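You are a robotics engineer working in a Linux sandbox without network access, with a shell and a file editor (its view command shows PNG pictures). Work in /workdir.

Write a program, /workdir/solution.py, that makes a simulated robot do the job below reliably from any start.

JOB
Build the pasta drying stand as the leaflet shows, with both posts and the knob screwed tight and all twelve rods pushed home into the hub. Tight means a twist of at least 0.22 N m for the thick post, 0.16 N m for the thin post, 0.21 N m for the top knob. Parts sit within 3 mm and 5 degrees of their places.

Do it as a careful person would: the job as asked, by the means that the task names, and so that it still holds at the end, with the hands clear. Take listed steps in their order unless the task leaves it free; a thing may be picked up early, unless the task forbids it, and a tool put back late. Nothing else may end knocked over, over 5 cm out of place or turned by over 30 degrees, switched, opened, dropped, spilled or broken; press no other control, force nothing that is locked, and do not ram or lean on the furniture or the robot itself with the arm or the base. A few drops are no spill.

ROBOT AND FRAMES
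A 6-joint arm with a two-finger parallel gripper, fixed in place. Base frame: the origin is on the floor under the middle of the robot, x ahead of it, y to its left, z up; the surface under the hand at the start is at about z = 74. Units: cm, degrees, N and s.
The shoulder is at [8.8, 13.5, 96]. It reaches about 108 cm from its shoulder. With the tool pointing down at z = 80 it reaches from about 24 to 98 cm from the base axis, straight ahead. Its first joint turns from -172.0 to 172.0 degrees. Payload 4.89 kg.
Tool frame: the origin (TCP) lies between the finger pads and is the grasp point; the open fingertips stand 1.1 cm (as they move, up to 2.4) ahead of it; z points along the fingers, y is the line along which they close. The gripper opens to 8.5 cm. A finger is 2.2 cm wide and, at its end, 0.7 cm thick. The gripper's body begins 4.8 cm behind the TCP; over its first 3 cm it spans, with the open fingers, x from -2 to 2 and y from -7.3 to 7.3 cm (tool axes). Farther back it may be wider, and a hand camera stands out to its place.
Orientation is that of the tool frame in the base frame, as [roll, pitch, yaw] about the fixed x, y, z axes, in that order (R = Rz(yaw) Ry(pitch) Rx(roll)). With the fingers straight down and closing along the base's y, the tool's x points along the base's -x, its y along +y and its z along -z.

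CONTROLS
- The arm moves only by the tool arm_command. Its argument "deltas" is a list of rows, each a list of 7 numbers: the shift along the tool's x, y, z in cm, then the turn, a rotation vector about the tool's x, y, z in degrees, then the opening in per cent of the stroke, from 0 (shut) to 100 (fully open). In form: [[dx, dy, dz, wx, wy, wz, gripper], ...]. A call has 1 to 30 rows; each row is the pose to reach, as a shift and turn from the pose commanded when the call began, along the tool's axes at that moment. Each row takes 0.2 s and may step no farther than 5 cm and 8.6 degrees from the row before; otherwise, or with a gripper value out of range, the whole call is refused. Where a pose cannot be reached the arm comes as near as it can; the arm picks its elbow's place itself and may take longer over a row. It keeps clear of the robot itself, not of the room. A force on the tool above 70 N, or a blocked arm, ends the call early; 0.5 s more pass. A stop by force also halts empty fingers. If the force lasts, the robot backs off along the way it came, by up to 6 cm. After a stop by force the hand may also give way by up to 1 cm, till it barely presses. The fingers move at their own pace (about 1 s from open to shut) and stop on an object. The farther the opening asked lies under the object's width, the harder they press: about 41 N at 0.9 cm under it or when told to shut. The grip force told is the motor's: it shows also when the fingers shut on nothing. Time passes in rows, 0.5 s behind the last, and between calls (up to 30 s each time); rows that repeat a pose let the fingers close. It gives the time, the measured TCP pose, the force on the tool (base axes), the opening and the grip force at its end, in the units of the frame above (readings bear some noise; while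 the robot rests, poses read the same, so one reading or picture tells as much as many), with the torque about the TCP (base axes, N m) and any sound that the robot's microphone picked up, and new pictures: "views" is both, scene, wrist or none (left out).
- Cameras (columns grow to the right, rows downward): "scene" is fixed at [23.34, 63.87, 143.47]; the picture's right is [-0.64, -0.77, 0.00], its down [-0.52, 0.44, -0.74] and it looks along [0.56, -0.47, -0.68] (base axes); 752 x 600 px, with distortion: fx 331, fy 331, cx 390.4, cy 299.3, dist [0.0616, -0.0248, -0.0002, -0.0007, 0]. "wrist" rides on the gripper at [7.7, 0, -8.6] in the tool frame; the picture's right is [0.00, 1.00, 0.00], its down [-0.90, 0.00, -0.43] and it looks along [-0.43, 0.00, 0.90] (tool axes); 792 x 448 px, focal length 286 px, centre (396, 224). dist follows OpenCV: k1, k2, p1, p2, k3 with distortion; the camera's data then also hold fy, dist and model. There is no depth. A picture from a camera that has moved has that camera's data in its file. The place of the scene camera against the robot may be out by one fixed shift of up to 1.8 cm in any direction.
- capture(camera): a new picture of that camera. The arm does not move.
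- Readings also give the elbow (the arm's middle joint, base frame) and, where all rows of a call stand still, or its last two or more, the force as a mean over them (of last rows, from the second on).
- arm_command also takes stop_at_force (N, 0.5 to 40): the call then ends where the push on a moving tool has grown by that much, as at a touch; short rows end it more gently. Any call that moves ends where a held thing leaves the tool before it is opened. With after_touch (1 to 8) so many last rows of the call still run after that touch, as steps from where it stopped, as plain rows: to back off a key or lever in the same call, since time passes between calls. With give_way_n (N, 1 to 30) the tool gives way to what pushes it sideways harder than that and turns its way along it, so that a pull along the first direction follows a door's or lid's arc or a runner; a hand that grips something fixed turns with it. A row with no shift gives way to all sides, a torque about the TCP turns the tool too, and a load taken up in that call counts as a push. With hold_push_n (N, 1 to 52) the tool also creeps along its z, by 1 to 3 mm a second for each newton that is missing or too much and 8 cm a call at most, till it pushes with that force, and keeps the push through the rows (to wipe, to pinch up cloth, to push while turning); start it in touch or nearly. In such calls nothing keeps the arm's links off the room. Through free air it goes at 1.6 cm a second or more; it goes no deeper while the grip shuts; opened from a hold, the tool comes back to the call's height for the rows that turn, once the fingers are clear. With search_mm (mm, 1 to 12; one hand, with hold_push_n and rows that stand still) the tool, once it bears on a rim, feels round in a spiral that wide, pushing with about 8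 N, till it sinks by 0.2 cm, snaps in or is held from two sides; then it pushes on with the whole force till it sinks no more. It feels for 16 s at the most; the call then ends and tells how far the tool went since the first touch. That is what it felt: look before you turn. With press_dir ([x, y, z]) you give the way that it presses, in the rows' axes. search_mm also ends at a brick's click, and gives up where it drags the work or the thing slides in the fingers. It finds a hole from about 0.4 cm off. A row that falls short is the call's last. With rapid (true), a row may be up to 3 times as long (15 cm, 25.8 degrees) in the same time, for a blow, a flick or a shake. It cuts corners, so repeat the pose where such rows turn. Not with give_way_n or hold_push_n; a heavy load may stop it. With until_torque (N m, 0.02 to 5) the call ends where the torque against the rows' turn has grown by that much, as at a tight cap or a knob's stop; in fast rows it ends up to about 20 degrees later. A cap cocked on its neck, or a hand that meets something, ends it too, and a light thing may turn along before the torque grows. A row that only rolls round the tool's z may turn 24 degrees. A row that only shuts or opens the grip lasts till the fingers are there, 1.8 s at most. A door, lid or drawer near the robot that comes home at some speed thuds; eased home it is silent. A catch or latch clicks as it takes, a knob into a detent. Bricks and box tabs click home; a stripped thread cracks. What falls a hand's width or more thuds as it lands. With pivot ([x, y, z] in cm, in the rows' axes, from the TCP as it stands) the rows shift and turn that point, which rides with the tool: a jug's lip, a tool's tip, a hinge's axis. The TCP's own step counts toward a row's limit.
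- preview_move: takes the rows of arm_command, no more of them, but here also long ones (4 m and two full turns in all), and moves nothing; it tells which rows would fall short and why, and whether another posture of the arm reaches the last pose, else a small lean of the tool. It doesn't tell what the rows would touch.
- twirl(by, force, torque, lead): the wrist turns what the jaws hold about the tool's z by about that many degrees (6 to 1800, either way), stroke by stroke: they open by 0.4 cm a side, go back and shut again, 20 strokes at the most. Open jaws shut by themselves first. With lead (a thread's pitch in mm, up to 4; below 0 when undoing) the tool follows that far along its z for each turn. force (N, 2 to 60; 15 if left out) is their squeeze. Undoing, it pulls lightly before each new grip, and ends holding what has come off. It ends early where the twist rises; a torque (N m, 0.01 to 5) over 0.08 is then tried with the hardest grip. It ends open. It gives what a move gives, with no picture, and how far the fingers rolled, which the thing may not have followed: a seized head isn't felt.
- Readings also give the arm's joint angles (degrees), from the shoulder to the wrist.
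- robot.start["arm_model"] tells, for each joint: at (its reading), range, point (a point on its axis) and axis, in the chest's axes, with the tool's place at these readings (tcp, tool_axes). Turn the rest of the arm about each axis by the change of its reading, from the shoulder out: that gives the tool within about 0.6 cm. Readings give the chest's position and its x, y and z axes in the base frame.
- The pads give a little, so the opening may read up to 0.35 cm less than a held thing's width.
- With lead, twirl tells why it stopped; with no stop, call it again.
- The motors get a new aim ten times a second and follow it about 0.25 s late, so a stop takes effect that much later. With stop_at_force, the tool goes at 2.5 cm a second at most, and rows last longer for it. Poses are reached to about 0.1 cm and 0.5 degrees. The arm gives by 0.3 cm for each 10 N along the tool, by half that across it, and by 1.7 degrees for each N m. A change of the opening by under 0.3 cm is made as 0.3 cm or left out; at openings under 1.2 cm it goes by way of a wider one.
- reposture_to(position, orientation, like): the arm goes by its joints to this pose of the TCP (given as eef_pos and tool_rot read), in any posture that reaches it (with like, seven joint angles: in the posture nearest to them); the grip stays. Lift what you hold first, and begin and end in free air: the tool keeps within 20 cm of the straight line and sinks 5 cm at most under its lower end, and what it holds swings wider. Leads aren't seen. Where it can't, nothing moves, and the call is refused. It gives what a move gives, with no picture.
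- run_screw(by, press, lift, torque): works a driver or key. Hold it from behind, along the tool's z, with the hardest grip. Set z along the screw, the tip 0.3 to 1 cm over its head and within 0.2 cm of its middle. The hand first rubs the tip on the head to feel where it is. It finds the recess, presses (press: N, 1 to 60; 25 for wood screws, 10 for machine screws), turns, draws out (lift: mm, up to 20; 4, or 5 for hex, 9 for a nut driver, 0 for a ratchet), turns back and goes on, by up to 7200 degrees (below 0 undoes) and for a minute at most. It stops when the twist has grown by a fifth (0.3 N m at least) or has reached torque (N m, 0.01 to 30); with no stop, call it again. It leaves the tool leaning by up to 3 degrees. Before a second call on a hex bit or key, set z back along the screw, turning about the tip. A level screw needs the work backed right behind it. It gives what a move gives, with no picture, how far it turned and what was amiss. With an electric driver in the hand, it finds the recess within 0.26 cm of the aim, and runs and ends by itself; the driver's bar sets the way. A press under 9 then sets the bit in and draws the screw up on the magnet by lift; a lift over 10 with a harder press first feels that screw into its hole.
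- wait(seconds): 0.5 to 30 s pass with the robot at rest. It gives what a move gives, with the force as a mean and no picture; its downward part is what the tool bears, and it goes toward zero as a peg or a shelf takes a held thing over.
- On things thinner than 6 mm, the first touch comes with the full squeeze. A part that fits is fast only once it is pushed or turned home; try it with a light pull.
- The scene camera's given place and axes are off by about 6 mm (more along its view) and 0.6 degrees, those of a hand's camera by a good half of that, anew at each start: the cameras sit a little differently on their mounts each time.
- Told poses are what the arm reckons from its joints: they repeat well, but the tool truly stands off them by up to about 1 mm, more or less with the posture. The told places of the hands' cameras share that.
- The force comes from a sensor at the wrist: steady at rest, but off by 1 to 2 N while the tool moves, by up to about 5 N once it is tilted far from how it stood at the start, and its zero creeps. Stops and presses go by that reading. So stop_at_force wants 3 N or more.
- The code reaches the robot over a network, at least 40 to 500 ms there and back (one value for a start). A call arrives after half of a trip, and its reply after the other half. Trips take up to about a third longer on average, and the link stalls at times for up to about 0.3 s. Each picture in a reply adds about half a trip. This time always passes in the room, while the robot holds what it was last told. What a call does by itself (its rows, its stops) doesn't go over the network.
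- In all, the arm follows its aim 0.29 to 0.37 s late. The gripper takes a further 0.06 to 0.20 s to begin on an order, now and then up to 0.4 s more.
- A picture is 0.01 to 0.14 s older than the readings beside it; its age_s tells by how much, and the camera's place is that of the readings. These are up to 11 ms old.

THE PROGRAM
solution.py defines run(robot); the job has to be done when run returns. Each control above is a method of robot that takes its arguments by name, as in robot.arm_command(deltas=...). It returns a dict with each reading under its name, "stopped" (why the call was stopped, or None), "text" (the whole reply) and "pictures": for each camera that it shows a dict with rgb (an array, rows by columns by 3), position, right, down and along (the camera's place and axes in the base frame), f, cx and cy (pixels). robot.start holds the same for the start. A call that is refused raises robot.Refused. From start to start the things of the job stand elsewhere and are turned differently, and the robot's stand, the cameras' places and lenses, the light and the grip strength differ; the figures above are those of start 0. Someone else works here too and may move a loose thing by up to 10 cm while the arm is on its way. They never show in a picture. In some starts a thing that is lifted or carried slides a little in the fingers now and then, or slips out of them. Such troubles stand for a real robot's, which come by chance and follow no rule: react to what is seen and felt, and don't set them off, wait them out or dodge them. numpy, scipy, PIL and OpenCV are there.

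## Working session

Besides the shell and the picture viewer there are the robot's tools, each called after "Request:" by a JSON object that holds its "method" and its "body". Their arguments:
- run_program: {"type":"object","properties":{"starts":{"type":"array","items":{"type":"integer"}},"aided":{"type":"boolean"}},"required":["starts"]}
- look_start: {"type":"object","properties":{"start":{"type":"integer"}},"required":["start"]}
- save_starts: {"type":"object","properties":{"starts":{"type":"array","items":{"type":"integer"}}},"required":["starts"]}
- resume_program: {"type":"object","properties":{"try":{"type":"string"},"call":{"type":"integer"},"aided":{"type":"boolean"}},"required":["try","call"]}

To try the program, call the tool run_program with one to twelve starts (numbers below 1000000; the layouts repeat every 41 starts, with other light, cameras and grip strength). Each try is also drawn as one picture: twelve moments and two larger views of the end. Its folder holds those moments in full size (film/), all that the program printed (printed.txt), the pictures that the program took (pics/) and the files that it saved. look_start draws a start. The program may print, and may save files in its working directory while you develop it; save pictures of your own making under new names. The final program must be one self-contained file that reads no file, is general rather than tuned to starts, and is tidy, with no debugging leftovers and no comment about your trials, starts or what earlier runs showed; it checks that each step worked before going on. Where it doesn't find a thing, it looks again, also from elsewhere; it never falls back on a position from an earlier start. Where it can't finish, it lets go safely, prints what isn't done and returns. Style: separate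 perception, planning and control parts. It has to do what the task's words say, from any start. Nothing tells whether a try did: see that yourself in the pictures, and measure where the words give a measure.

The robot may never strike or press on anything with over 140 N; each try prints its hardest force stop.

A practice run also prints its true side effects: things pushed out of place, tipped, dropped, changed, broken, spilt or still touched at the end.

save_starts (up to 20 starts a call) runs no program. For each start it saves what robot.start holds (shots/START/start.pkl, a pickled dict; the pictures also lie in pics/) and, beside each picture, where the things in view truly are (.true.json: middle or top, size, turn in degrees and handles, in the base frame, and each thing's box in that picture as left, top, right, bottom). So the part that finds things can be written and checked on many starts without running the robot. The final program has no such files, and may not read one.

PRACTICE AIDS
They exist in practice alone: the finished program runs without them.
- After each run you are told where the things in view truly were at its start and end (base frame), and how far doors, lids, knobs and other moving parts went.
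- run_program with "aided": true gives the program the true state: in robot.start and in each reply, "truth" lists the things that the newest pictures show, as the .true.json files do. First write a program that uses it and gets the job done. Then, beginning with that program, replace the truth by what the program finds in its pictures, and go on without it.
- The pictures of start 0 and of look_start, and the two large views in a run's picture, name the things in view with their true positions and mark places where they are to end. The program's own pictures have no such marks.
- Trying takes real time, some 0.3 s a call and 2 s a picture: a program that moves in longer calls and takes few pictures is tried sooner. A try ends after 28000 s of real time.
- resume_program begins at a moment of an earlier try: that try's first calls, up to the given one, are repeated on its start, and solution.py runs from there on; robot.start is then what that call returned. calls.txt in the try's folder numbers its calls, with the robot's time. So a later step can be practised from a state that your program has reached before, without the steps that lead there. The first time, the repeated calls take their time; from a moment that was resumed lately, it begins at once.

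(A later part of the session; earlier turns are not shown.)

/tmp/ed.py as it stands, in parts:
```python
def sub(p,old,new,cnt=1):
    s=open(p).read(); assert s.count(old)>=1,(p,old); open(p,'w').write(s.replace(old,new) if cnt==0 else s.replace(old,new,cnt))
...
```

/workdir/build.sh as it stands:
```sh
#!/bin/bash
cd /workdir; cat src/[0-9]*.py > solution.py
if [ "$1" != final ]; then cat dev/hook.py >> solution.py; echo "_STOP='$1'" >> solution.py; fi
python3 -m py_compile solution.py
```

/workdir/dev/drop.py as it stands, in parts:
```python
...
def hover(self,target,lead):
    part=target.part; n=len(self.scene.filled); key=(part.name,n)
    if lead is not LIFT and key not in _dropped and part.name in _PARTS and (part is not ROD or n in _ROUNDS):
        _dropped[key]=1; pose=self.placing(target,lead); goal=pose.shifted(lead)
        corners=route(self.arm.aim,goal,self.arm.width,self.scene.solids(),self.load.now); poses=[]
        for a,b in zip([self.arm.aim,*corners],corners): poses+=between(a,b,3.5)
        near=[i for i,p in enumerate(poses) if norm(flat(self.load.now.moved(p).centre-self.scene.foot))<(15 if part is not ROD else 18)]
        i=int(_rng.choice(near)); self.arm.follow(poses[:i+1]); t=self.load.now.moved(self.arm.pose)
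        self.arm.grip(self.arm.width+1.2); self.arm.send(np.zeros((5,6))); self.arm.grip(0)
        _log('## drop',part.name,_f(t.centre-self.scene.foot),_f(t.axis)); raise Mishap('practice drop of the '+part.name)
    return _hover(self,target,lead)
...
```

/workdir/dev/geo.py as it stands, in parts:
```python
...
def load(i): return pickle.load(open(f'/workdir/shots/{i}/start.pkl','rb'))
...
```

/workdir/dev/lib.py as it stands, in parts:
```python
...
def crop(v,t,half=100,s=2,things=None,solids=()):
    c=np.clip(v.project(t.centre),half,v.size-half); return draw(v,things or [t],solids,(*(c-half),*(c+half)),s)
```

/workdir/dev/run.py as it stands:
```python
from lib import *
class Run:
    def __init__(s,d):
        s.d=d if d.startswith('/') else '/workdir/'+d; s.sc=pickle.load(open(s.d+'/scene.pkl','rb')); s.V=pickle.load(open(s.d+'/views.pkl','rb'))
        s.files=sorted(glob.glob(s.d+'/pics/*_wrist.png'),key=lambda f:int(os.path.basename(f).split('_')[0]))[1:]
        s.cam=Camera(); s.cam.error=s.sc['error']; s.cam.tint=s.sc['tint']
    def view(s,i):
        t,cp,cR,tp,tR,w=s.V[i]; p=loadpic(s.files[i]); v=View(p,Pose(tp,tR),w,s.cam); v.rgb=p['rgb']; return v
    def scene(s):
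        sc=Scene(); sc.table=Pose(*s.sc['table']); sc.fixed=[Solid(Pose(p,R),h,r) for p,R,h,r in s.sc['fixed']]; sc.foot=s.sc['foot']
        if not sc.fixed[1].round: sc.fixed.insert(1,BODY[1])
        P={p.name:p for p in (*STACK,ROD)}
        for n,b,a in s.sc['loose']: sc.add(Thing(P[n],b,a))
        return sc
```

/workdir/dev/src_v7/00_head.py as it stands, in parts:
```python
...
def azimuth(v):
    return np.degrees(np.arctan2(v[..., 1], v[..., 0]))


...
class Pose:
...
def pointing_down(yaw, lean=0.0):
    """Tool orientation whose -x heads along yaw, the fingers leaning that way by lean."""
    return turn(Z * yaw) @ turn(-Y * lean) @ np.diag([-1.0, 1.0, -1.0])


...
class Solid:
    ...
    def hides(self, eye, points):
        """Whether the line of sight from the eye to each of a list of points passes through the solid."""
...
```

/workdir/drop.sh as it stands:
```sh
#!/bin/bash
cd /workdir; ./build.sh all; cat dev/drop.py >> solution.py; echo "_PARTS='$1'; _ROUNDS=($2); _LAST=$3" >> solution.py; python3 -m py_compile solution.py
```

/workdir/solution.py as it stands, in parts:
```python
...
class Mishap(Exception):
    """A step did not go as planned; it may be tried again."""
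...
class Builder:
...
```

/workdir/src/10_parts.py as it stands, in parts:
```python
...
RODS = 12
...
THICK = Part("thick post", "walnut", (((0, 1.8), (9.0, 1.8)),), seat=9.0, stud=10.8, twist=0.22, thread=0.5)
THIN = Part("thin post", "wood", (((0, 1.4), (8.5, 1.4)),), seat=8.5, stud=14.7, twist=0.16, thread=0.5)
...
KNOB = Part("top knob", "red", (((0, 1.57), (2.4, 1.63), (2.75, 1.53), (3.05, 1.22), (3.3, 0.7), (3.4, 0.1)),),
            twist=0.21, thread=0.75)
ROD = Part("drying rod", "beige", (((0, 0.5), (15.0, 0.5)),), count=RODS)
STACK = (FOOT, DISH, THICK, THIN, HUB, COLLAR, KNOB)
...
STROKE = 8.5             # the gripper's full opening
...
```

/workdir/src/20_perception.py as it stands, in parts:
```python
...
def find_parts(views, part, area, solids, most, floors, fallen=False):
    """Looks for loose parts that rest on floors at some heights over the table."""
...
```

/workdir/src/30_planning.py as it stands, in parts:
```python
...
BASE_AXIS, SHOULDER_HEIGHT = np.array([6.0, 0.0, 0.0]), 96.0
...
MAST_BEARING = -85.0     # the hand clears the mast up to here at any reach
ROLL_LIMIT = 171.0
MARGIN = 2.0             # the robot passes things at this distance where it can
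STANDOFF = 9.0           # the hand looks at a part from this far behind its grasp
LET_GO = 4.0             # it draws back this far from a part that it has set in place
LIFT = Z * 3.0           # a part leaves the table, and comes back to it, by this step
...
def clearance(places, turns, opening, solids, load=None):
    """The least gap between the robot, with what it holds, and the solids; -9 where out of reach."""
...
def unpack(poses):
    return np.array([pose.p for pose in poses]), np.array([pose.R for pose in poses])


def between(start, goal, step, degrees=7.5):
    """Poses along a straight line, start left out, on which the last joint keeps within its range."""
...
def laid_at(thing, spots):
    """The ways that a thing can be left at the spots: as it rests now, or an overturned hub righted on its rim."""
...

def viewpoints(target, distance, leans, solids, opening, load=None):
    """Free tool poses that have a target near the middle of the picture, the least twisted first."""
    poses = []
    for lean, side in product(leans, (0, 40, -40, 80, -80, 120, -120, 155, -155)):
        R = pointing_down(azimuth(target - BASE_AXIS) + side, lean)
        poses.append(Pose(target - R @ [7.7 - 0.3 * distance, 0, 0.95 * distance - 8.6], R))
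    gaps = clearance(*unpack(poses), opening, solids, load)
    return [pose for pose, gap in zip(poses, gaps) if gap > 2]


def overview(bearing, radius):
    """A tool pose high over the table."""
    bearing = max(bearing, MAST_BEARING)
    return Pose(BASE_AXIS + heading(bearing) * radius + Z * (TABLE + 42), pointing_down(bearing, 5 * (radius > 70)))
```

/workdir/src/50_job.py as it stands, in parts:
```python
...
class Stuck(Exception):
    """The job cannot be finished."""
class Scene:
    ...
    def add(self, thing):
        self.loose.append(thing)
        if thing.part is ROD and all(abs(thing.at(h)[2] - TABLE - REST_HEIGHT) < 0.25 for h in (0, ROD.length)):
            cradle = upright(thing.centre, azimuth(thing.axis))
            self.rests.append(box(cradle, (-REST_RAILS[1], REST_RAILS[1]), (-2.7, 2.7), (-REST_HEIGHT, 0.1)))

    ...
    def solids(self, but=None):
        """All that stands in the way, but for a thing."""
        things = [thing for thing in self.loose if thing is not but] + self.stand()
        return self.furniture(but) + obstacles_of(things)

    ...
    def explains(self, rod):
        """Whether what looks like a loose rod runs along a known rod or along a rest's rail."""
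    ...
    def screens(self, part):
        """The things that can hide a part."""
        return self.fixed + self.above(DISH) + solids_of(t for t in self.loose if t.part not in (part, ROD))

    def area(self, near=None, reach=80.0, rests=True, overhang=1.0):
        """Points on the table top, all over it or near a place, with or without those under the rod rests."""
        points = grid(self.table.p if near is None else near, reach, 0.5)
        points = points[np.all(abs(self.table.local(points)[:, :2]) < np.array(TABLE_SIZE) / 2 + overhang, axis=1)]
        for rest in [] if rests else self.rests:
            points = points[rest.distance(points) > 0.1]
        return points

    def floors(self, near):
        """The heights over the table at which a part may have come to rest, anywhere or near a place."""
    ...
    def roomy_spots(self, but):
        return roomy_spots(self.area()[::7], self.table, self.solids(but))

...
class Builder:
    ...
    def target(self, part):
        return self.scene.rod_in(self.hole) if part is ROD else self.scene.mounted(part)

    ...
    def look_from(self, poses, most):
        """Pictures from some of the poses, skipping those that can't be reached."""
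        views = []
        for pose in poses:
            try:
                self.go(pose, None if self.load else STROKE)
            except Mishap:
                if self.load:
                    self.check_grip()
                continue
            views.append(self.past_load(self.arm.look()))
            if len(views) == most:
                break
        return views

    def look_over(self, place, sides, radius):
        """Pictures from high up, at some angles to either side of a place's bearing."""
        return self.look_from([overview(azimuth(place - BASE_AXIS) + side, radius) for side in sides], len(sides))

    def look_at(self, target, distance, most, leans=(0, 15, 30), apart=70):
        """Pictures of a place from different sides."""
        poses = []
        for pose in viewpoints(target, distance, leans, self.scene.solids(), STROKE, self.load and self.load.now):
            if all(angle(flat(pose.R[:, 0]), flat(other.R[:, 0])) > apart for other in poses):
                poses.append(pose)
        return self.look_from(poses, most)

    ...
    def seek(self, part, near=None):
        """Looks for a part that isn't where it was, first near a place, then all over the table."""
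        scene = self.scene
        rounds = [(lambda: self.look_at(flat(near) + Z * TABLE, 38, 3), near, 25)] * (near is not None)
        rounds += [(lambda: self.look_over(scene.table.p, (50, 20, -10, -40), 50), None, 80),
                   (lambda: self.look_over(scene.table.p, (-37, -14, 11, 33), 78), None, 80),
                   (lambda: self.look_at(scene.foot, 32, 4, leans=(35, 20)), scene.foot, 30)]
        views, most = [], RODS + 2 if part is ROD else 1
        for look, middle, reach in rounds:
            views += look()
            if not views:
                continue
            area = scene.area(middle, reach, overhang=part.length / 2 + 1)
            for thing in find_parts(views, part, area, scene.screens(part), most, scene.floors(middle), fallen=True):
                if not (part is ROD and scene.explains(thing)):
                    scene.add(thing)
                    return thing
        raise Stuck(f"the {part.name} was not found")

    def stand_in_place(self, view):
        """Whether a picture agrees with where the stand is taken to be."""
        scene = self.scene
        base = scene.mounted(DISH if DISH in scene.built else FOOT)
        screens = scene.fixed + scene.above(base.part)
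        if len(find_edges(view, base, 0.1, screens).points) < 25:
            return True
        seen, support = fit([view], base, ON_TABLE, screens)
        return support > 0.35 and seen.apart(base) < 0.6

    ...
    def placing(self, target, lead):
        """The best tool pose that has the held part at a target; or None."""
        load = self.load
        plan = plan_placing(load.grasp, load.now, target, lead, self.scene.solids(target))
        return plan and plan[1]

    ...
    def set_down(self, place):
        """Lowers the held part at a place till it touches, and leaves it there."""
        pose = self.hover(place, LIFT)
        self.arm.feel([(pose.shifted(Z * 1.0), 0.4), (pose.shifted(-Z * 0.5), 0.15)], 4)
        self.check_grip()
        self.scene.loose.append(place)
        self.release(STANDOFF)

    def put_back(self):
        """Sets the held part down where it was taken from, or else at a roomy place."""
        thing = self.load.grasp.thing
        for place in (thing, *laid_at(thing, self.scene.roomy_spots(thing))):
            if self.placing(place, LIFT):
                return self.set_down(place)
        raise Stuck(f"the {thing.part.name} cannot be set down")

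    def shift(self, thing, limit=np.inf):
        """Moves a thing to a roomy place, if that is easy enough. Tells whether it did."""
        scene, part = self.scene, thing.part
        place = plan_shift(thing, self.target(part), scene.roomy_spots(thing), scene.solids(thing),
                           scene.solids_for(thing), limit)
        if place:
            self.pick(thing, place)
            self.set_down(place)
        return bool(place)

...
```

```bash
cd /workdir; awk '/## drop top knob/{f=1} f' runs/045_start10/log.txt | grep -v "fit_fallen\|^ look" | cut -c1-170 | sed -n 10,60p; echo ----17; awk '/## drop top knob/{f=1} f' runs/045_start17/log.txt | grep  "##\|!!\|>>"; echo ---5;  awk '/## drop rod hub/{f=1} f' runs/045_start5/log.txt | grep fit_fallen | cut -c1-120 | sort -k11 -n | tail -4; echo ---33; awk '/## drop flour/{f=1} /drop thick/{f=0} f' runs/045_start33/log.txt | grep -v "fit_fallen\|^ look" | cut -c1-170 | head -70
```

```text
 c242 t644 go/travel 23 [78.84,-21.51,101.47] e [-0.01,0.01,-0.03] er [0.3,-0.,-0.2] q7 72 F [-0.2,-0.6,0.4] Tz -0.02 w 8.51 0.0  
## found top knob [19.17,23.68,4.03] [-0.05,-0.68,0.73] cpu 2
>> put_on top knob
>> shift top knob 
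>> take top knob 
 c243 t648 go/travel 5 [85.54,-11.66,88.1] e [-0.01,0.03,-0.] er [-0.1,-0.1,0.2] q7 72 F [0.4,0.,0.3] Tz 0.02 w 5.0 0.1  
  fit fit_loose top knob [85.73,-9.32,78.03] d [0.,0.05,0.] ang 1.4 sup 0.95
  loose resight top knob [85.73,-9.32,78.03] d [0.,0.05,0.] ang 1.4 sup 0.95 agr 0.96
 c244 t650 take/travel 2 [85.45,-11.14,86.13] e [0.04,0.04,-0.02] er [-0.1,0.1,-0.2] q7 73 F [0.,-0.2,0.6] Tz 0.0 w 5.0 0.0  
 c245 t654 take/feel 17 [85.72,-9.71,79.36] e [0.05,-0.07,0.03] er [-0.1,0.1,-0.2] q7 74 F [-0.1,-0.3,0.4] Tz -0.01 w 5.0 0.0  
  fit fit_loose top knob [85.74,-9.26,78.03] d [0.01,0.06,-0.] ang 0.5 sup 0.87
  loose take top knob [85.74,-9.26,78.03] d [0.01,0.06,-0.] ang 0.5 sup 0.87 agr 0.86
 c246 t656 take/grip 2 [85.72,-9.71,79.38] e [0.05,-0.07,0.05] er [-0.1,0.1,-0.2] q7 74 F [-0.3,-0.2,0.6] Tz -0.01 w 3.17 27.0  
  fit take top knob [85.73,-9.26,78.03] d [-0.01,-0.,-0.] ang 0.2 sup 0.81
  fit fit_held top knob [85.73,-9.29,77.89] d [-0.,-0.03,-0.14] ang 0.2 sup 0.78
 c247 t658 pick/travel 3 [85.69,-9.7,82.36] e [0.02,-0.06,0.03] er [-0.1,0.1,-0.2] q7 74 F [0.6,0.5,-0.5] Tz -0.01 w 3.17 27.1  
 c248 t662 go/travel 16 [66.68,-32.47,104.5] e [-0.04,0.01,0.] er [-0.1,-0.,0.1] q7 66 F [0.2,-0.3,0.] Tz 0.03 w 3.17 26.7  
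>> check_load 
  load [0.99,-0.04,2.89] [-0.5,-0.01,-0.87] agr 0.82 0.76 slid 0.00
  fit stand_in_place flour dish [66.36,-33.,77.4] d [-0.19,0.05,0.] ang 0.0 sup 0.95
 c249 t664 put_on/travel 2 [66.73,-32.46,104.05] e [0.01,0.02,0.05] er [-0.1,0.1,-0.] q7 66 F [0.9,0.2,-0.7] Tz -0.01 w 3.17 26.6  
 c250 t665 put_on/feel 7 [66.73,-32.46,104.01] e [0.,0.,0.] er [0.,0.,0.] q7 66 F [1.,-0.1,0.8] Tz -0.02 w 3.17 27.0 stopped in row 3: the force on the tool changed  
 c251 t682 put_on/search 3 [66.88,-32.92,104.01] e [0.15,-0.46,0.] er [-0.1,-0.1,0.2] q7 66 F [2.5,0.7,4.4] Tz 0.03 w 3.17 27.4  ['the tool went since the first touch: [0
 c252 t684 put_on/travel 2 [66.77,-32.97,104.2] e [-0.11,-0.05,-0.3] er [0.2,-0.,-0.2] q7 66 F [-0.4,0.1,-0.3] Tz 0.07 w 3.17 26.8  
!! put_on the top knob did not go over the stud
>> recover
>> put_back
 c253 t688 go/travel 16 [85.66,-9.81,82.27] e [-0.08,-0.04,-0.11] er [0.3,-0.1,0.2] q7 74 F [-0.1,-0.2,-0.4] Tz -0.02 w 3.17 27.2  
 c254 t691 set_down/feel 15 [85.66,-9.72,79.35] e [0.,0.,0.] er [0.,0.,0.] q7 74 F [-0.1,-0.3,1.] Tz -0.03 w 3.17 26.8 stopped in row 15: the force on the tool changed 
 c255 t693 release/grip 2 [85.66,-9.72,79.35] e [0.,0.,0.] er [0.,0.,0.] q7 74 F [-0.4,-0.9,0.2] Tz -0.01 w 4.97 0.0  
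 c256 t695 release/travel 6 [85.48,-11.84,88.15] e [0.06,-0.09,0.03] er [0.,0.,0.] q7 73 F [0.,-0.6,-0.4] Tz -0.01 w 4.97 0.1  
>> put_on top knob
>> shift top knob 
>> take top knob 
 c257 t697 go/travel 2 [85.49,-11.68,88.1] e [0.02,-0.05,-0.] er [0.1,-0.,-0.3] q7 74 F [0.3,0.1,-0.7] Tz 0.0 w 4.97 0.0  
  fit fit_loose top knob [85.6,-9.27,78.03] d [-0.12,0.05,0.] ang 1.4 sup 0.96
  loose resight top knob [85.6,-9.27,78.03] d [-0.12,0.05,0.] ang 1.4 sup 0.96 agr 0.97
 c258 t699 take/travel 2 [85.21,-11.08,86.16] e [-0.02,0.04,0.01] er [0.,-0.2,-0.] q7 76 F [0.,-0.2,0.5] Tz 0.0 w 4.97 0.1  
 c259 t703 take/feel 17 [85.54,-9.62,79.3] e [0.,-0.03,-0.03] er [0.,-0.2,-0.] q7 77 F [-0.8,-1.3,0.3] Tz -0.01 w 4.97 0.1  
  fit fit_loose top knob [85.64,-9.21,78.03] d [0.04,0.06,-0.] ang 1.0 sup 0.81
  loose take top knob [85.64,-9.21,78.03] d [0.04,0.06,-0.] ang 1.0 sup 0.81 agr 0.84
 c260 t705 take/grip 2 [85.53,-9.62,79.3] e [-0.01,-0.03,-0.03] er [0.,-0.2,-0.] q7 77 F [-0.8,-1.2,0.5] Tz -0.01 w 3.17 26.8  
  fit take top knob [85.61,-9.2,78.03] d [-0.03,0.01,-0.] ang 1.1 sup 0.74
  fit fit_held top knob [85.6,-9.22,77.92] d [-0.01,-0.02,-0.11] ang 0.1 sup 0.81
 c261 t707 pick/travel 3 [85.52,-9.63,82.33] e [-0.02,-0.04,0.] er [0.,-0.2,-0.] q7 77 F [-0.2,-0.9,-0.9] Tz -0.02 w 3.17 27.5  
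 c262 t711 go/travel 16 [66.7,-32.5,104.41] e [0.07,-0.,-0.01] er [0.2,0.1,-0.1] q7 72 F [-0.4,0.8,0.2] Tz 0.09 w 3.17 26.3  
>> check_load 
  load [0.99,-0.06,2.8] [-0.5,0.04,-0.86] agr 0.74 0.80 slid 0.00
  fit stand_in_place flour dish [66.37,-33.01,77.4] d [-0.18,0.04,0.] ang 0.0 sup 0.98
 c263 t712 put_on/travel 2 [66.67,-32.5,103.93] e [0.04,-0.,0.01] er [0.3,0.,-0.1] q7 72 F [0.1,-0.5,0.] Tz 0.03 w 3.17 26.4  
 c264 t714 put_on/feel 7 [66.67,-32.49,103.93] e [0.,0.,0.] er [0.,0.,0.] q7 72 F [-0.1,-0.3,0.3] Tz 0.05 w 3.17 26.8 stopped in row 3: the force on the tool changed  
----17
## drop top knob [-10.47,-10.68,25.2] [0.01,0.,1.]
!! put_on practice drop of the top knob
>> recover
>> seek top knob 
## found top knob [4.19,0.86,3.23] [1.,0.04,-0.] cpu 1
>> put_on top knob
>> shift top knob
!! put_on the top knob is out of reach
>> withdraw
---5
  fit fit_fallen rod hub [53.38,-50.71,73.94] d [0.,-0.,-0.] ang 0.5 sup 0.76
  fit fit_fallen rod hub [53.39,-50.72,73.92] d [0.01,-0.01,-0.05] ang 0.6 sup 0.77
  fit fit_fallen rod hub [53.38,-50.71,73.98] d [0.01,-0.01,-0.07] ang 0.9 sup 0.83
  fit fit_fallen rod hub [53.38,-50.71,73.99] d [0.01,-0.02,-0.1] ang 1.6 sup 0.83
---33
## drop flour dish [-0.05,0.,6.76] [0.,-0.,1.]
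!! put_on practice drop of the flour dish
>> recover
 c24 t85 let_go/grip 2 [65.43,-31.5,82.78] e [-0.02,-0.02,-0.04] er [0.,0.2,-0.2] q7 17 F [-0.7,-0.5,0.8] Tz 0.06 w 2.2 0.1  
 c25 t86 draw_back/travel 4 [64.63,-31.95,87.68] e [0.,0.02,-0.04] er [0.,0.2,-0.1] q7 16 F [-0.4,-0.5,0.2] Tz 0.04 w 2.2 0.1  
>> inspect flour dish
 c26 t88 go/travel 7 [63.5,-24.37,94.29] e [-0.01,-0.02,-0.01] er [0.1,-0.3,0.1] q7 -13 F [-1.8,0.6,0.9] Tz 0.05 w 2.2 0.1  
 c27 t90 go/grip 2 [63.49,-24.37,94.3] e [-0.01,-0.01,0.] er [0.1,-0.2,0.2] q7 -13 F [-1.6,0.6,0.9] Tz 0.04 w 8.53 0.1  
 c28 t93 go/travel 7 [63.18,-30.54,94.31] e [-0.01,-0.01,0.01] er [0.1,0.,0.] q7 -63 F [-0.8,0.2,0.5] Tz -0.01 w 8.53 0.1  
  fit fit_mounted flour dish [71.51,-27.5,77.94] d [-0.33,0.38,0.54] ang 0.0 sup 0.41
  fit fit_mounted flour dish [71.41,-27.49,78.2] d [-0.44,0.39,-0.] ang 0.1 sup 0.45
  fit fit_mounted flour dish [71.63,-27.91,78.92] d [-0.22,-0.03,-0.08] ang 0.1 sup 0.29
  seat flour dish [-0.44,0.39,0.8] sup 0.45
>> inspect flour dish
 c29 t95 go/travel 7 [63.51,-24.38,94.32] e [0.,-0.03,0.02] er [-0.1,-0.,-0.1] q7 -14 F [-1.2,0.6,-0.8] Tz 0.01 w 8.53 0.0  
 c30 t98 go/travel 7 [63.15,-30.58,94.25] e [-0.04,-0.05,-0.05] er [-0.,-0.1,-0.] q7 -64 F [-1.1,0.2,0.2] Tz 0.02 w 8.53 0.0  
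  fit fit_mounted flour dish [71.57,-27.52,77.91] d [-0.27,0.36,0.51] ang 0.0 sup 0.39
  fit fit_mounted flour dish [71.41,-27.48,78.23] d [-0.43,0.4,0.03] ang 0.1 sup 0.42
  fit fit_mounted flour dish [71.67,-27.9,78.92] d [-0.17,-0.02,-0.08] ang 0.1 sup 0.31
  seat flour dish [-0.43,0.4,0.83] sup 0.42
>> recover
 c31 t100 draw_back/travel 4 [61.14,-31.13,98.84] e [-0.01,0.04,0.03] er [0.,-0.1,0.1] q7 -66 F [-0.5,-0.9,0.3] Tz 0.07 w 8.53 0.0  
>> put_on flour dish
>> seek flour dish
 c32 t103 go/travel 14 [52.05,19.5,116.05] e [-0.01,0.03,0.05] er [0.2,-0.2,0.] q7 -15 F [-0.1,0.7,0.4] Tz 0.02 w 8.53 0.1  
 c33 t106 go/travel 7 [55.67,-6.27,115.91] e [0.05,-0.1,-0.09] er [-0.3,-0.1,0.] q7 -16 F [0.2,-0.1,1.3] Tz 0.03 w 8.53 0.0  
 c34 t108 go/travel 7 [45.83,-30.18,116.02] e [-0.06,-0.03,0.02] er [0.2,0.1,0.1] q7 -15 F [-0.1,-0.4,0.5] Tz 0.05 w 8.53 0.1  
 c35 t111 go/travel 7 [25.46,-46.02,116.02] e [-0.01,0.04,0.02] er [0.1,-0.1,0.1] q7 -15 F [-0.1,0.5,0.2] Tz 0.03 w 8.53 0.0  
## found flour dish [-0.31,-0.02,4.19] [-0.07,0.23,0.97] cpu 2
>> take flour dish 
 c36 t116 go/travel 12 [62.68,-30.,89.18] e [-0.03,0.1,0.01] er [0.1,0.,-0.1] q7 17 F [-1.3,0.6,1.] Tz 0.03 w 2.23 0.0  
  fit fit_loose flour dish [71.56,-27.9,78.19] d [0.03,-0.,0.] ang 0.0 sup 0.97
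  loose resight flour dish [71.56,-27.9,78.19] d [0.03,-0.,0.] ang 0.0 sup 0.97 agr 0.97
 c37 t118 take/travel 2 [63.22,-30.28,87.29] e [-0.02,0.06,0.04] er [0.1,0.1,-0.1] q7 17 F [-1.7,0.8,0.4] Tz 0.04 w 2.23 0.2  
 c38 t122 take/feel 18 [64.98,-31.14,80.56] e [-0.02,0.03,0.03] er [0.1,0.1,-0.1] q7 18 F [-1.,0.2,0.] Tz 0.06 w 2.23 0.0  
  fit fit_loose flour dish [71.56,-27.87,78.2] d [-0.,0.03,0.01] ang 0.0 sup 0.99
  loose take flour dish [71.56,-27.87,78.2] d [-0.,0.03,0.01] ang 0.0 sup 0.99 agr 0.98
 c39 t124 take/grip 2 [64.99,-31.14,80.52] e [-0.01,0.03,-0.01] er [0.2,0.1,-0.2] q7 18 F [-1.1,0.7,0.5] Tz 0.03 w 0.5 29.7  
  fit fit_held flour dish [71.38,-27.7,78.22] d [-0.15,0.15,0.07] ang 1.5 sup 0.99
 c40 t126 pick/travel 3 [64.95,-31.16,83.53] e [-0.05,0.01,0.] er [-0.1,0.2,-0.1] q7 18 F [-0.6,0.5,-1.6] Tz -0.01 w 0.5 29.1  
 c41 t127 go/travel 3 [65.58,-31.71,82.86] e [-0.01,0.01,0.04] er [0.,0.1,0.1] q7 17 F [-1.2,-0.7,-0.3] Tz 0.03 w 0.5 29.3  
>> check_load 
  load [0.18,6.59,4.57] [0.,0.19,-0.98] agr 0.97 0.98 slid 0.00
  fit stand_in_place marble foot [72.35,-27.43,75.1] d [0.5,0.45,-0.] ang 0.0 sup 0.04
>> locate_stand
 c42 t130 go/travel 8 [67.34,-25.92,106.39] e [0.01,0.05,-0.01] er [-0.1,-0.1,-0.] q7 -12 F [-0.5,-0.2,-1.3] Tz 0.04 w 0.5 29.9  
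 c43 t133 go/travel 12 [69.14,-31.99,106.41] e [-0.04,0.,0.01] er [0.,-0.1,0.1] q7 -95 F [-0.1,0.2,-0.8] Tz 0.05 w 0.5 29.3  
 c44 t139 go/travel 23 [72.98,-23.11,106.35] e [0.04,-0.01,-0.05] er [0.1,-0.2,0.2] q7 73 F [-0.7,-0.1,-1.2] Tz 0.02 w 0.5 29.3  
  fit locate_stand marble foot [72.53,-28.04,75.1] d [0.68,-0.16,0.] ang 0.0 sup 0.13
 c45 t142 go/travel 10 [66.81,-37.69,82.85] e [0.04,0.02,0.03] er [0.,-0.,-0.] q7 14 F [-0.5,0.4,-0.6] Tz 0.01 w 0.5 29.2  
>> check_load 
  load [0.18,6.59,4.57] [0.,0.19,-0.98] agr 0.97 0.95 slid 0.00
 c46 t144 put_on/travel 2 [66.81,-37.69,82.29] e [0.04,0.02,-0.03] er [0.,-0.,-0.] q7 14 F [-0.8,-0.1,0.] Tz 0.03 w 0.5 28.9  
 c47 t146 put_on/feel 6 [66.79,-37.72,81.14] e [0.02,-0.01,0.02] er [0.,-0.,-0.] q7 14 F [-0.5,-0.6,-0.7] Tz 0.06 w 0.5 29.4  
 c48 t149 put_on/feel 13 [66.82,-37.74,79.44] e [0.,0.,0.] er [0.,0.,0.] q7 14 F [0.4,-0.5,0.7] Tz 0.06 w 0.5 29.0 stopped in row 11: the force on the tool changed 
 c49 t150 release/grip 2 [66.82,-37.74,79.44] e [0.,0.,0.] er [0.,0.,0.] q7 14 F [0.1,-0.5,0.9] Tz 0.05 w 2.2 0.1  
 c50 t152 release/travel 4 [66.12,-38.09,83.33] e [-0.05,0.04,-0.04] er [0.,0.,0.] q7 13 F [-0.6,-0.4,-0.2] Tz 0.02 w 2.2 0.1  
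>> inspect flour dish
 c51 t154 go/travel 7 [64.92,-29.76,94.33] e [-0.03,0.04,0.03] er [-0.,-0.1,-0.] q7 -13 F [-1.3,1.2,-1.] Tz 0.01 w 2.2 0.0  
 c52 t156 go/grip 2 [64.92,-29.77,94.32] e [-0.02,0.01,0.01] er [-0.,0.,-0.] q7 -13 F [-0.9,1.2,-0.7] Tz 0.0 w 8.53 0.1  
 c53 t159 go/travel 7 [64.19,-36.02,94.29] e [-0.02,-0.08,-0.01] er [-0.1,-0.1,-0.2] q7 -62 F [-1.1,0.6,0.7] Tz -0.03 w 8.53 0.0  
  fit fit_mounted flour dish [73.05,-33.88,77.43] d [0.02,-0.,0.03] ang 0.1 sup 0.92
  fit fit_mounted flour dish [73.04,-33.88,77.44] d [0.02,-0.,-0.76] ang 0.1 sup 0.92
  fit fit_mounted flour dish [72.9,-33.81,79.11] d [-0.13,0.07,0.11] ang 0.0 sup 0.30
  seat flour dish [0.02,-0.,0.03] sup 0.92
>> shift thick post
>> take thick post thick post
 c54 t184 go/travel 9 [51.58,-43.77,86.04] e [-0.03,0.03,0.] er [0.1,-0.1,0.1] q7 -94 F [-0.6,0.3,1.] Tz 0.07 w 5.4 0.1  
  fit fit_loose thick post [53.07,-42.63,75.78] d [0.04,0.07,-0.01] ang 0.2 sup 0.99
  fit fit_loose thick post [53.54,-42.26,75.79] d [-0.44,-0.29,-0.] ang 0.2 sup 0.69
```

```bash
cd /workdir/dev; grep -n "look\|## " ../runs/045_start17/log.txt | tail -7;  cat > t14.py <<'E'
from run import *
r=Run('runs/045_start17'); sc=r.scene(); n=len(r.V); sc.foot=np.array([65.45,-20.25,74]); print(r.sc['foot'])
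sc.built=list(STACK[:-1]); sc.tight={THICK,THIN}; sc.loose=[t for t in sc.loose if t.part is ROD]
vs=[r.view(i) for i in range(n-3,n)]
k,=find_parts(vs,KNOB,sc.area(sc.foot,25),sc.screens(KNOB),1,sc.floors(sc.foot),True); print(k.centre,k.axis)
cv2.imwrite('/tmp/a.png',np.hstack([crop(v,k,60,4) for v in vs]))
E
python3 t14.py
```

```text
662: look 82
666: look 83
674:## drop top knob [-10.47,-10.68,25.2] [0.01,0.,1.]
682: look 84
684: look 85
686: look 86
704:## found top knob [4.19,0.86,3.23] [1.,0.04,-0.] cpu 1
[ 64.72 -20.76  74.  ]
[ 70.93 -18.43  75.63] [-0.28 -0.96  0.  ]
```

View /tmp/a.png

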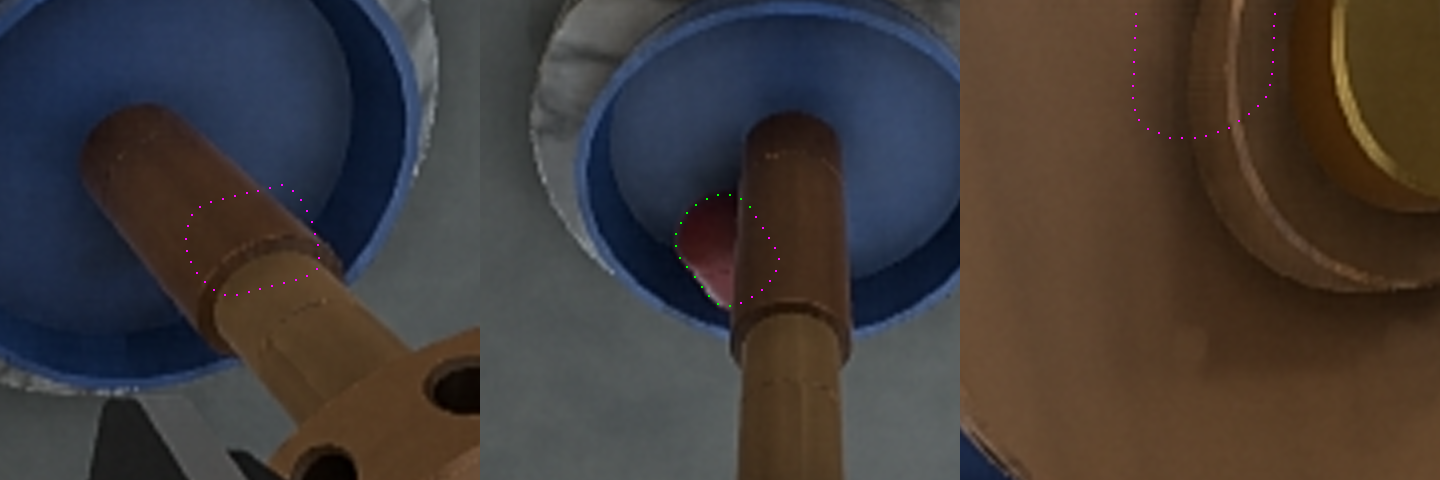

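```bash
cd /workdir; PYTHONPATH=dev python3 - <<'E'
from ed import *
between('src/30_planning.py','def viewpoints(','def overview(','''def viewpoints(target, distance, leans, solids, screens, load=None):
    """Free tool poses that show a target past the screens, near the middle of the picture; the least twisted first."""
    poses = []
    for lean, side in product(leans, (0, 40, -40, 80, -80, 120, -120, 155, -155)):
        R = pointing_down(azimuth(target - BASE_AXIS) + side, lean)
        eye = target - R @ [-0.3 * distance, 0, 0.95 * distance]
        if not any(screen.hides(eye, target[None])[0] for screen in screens):
            poses.append(Pose(eye - R @ EYE, R))
    gaps = clearance(*unpack(poses), STROKE, solids, load) if poses else []
    return [pose for pose, gap in zip(poses, gaps) if gap > 2]


''')
sub('src/30_planning.py',"ROLL_LIMIT = 171.0\n","ROLL_LIMIT = 171.0\nEYE = np.array([7.7, 0, -8.6])     # the wrist camera's place in the tool frame\n")
sub('src/50_job.py',"leans=(0, 15, 30), apart=70):","leans=(0, 15, 30), apart=70, screens=()):")
sub('src/50_job.py',"viewpoints(target, distance, leans, self.scene.solids(), STROKE, self.load and self.load.now)","viewpoints(target, distance, leans, self.scene.solids(), screens, self.load and self.load.now)")
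between('src/50_job.py','        views, most = [], RODS + 2 if part is ROD else 1','    def stand_in_place(','''        views = []
        for look, middle, reach in rounds:
            views += look()
            for rough in self.strays(views, part, middle, reach):
                close = self.look_at(rough.centre, 30, 3, leans=(0, 20, 35), screens=scene.screens(part))
                for thing in self.strays(views + close, part, rough.centre, 6):
                    scene.add(thing)
                    return thing
        raise Stuck(f"the {part.name} was not found")

    def strays(self, views, part, near, reach):
        """Parts of a kind that the pictures show within reach of a place, and that are not known yet."""
        if not views:
            return []
        scene, most = self.scene, RODS + 2 if part is ROD else 1
        area = scene.area(near, reach, overhang=part.length / 2 + 1)
        things = find_parts(views, part, area, scene.screens(part), most, scene.floors(near), fallen=True)
        return [thing for thing in things if not (part is ROD and scene.explains(thing))]

''')
between('src/50_job.py','    def put_back(self):','    def shift(','''    def put_back(self):
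        """Sets the held part down: a rod, if it can, where it was taken from; any other at a roomy place."""
        thing = self.load.grasp.thing
        roomy = laid_at(thing, self.scene.roomy_spots(thing))
        for place in [thing, *roomy] if thing.part is ROD else [*roomy, thing]:
            if self.placing(place, LIFT):
                return self.set_down(place)
        raise Stuck(f"the {thing.part.name} cannot be set down")

''')
E
grep -n "def overview" -B3 -A3 src/30_planning.py; grep -n "def seek" -A32 src/50_job.py; grep -n "viewpoints(" dev/*.py; awk 'length>120' src/*.py
```

```text
400-    return [pose for pose, gap in zip(poses, gaps) if gap > 2]
401-
402-
403:def overview(bearing, radius):
404-    """A tool pose high over the table."""
405-    bearing = max(bearing, MAST_BEARING)
406-    return Pose(BASE_AXIS + heading(bearing) * radius + Z * (TABLE + 42), pointing_down(bearing, 5 * (radius > 70)))
263:    def seek(self, part, near=None):
264-        """Looks for a part that isn't where it was, first near a place, then all over the table."""
265-        scene = self.scene
266-        rounds = [(lambda: self.look_at(flat(near) + Z * TABLE, 38, 3), near, 25)] * (near is not None)
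267-        rounds += [(lambda: self.look_over(scene.table.p, (50, 20, -10, -40), 50), None, 80),
268-                   (lambda: self.look_over(scene.table.p, (-37, -14, 11, 33), 78), None, 80),
269-                   (lambda: self.look_at(scene.foot, 32, 4, leans=(35, 20)), scene.foot, 30)]
270-        views = []
271-        for look, middle, reach in rounds:
272-            views += look()
273-            for rough in self.strays(views, part, middle, reach):
274-                close = self.look_at(rough.centre, 30, 3, leans=(0, 20, 35), screens=scene.screens(part))
275-                for thing in self.strays(views + close, part, rough.centre, 6):
276-                    scene.add(thing)
277-                    return thing
278-        raise Stuck(f"the {part.name} was not found")
279-
280-    def strays(self, views, part, near, reach):
281-        """Parts of a kind that the pictures show within reach of a place, and that are not known yet."""
282-        if not views:
283-            return []
284-        scene, most = self.scene, RODS + 2 if part is ROD else 1
285-        area = scene.area(near, reach, overhang=part.length / 2 + 1)
286-        things = find_parts(views, part, area, scene.screens(part), most, scene.floors(near), fallen=True)
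287-        return [thing for thing in things if not (part is ROD and scene.explains(thing))]
288-
289-    def stand_in_place(self, view):
290-        """Whether a picture agrees with where the stand is taken to be."""
291-        scene = self.scene
292-        base = scene.mounted(DISH if DISH in scene.built else FOOT)
293-        screens = scene.fixed + scene.above(base.part)
294-        if len(find_edges(view, base, 0.1, screens).points) < 25:
295-            return True
```

```bash
cd /workdir; python3 - <<'E'
s=open('dev/drop.py').read()
s=s.replace("key not in _dropped and","_dropped.get(key,0)<_TIMES and").replace("_dropped[key]=1;","_dropped[key]=_dropped.get(key,0)+1;")
s+='''
_TIMES=1; _BACK=''; _back={}
_present=Builder.present
def present(self):
    v=_present(self); name=self.load.now.part.name
    if name in _BACK and name not in _back: _back[name]=1; raise Mishap('practice put back of the '+name)
    return v
Builder.present=present
'''
open('dev/drop.py','w').write(s)
E
./drop.sh "brass collar,top knob" "" 0; echo "_TIMES=2; _BACK='flour dish,thick post,thin post,rod hub'; ATTEMPTS=8" >> solution.py
```

```text
(no output)
```

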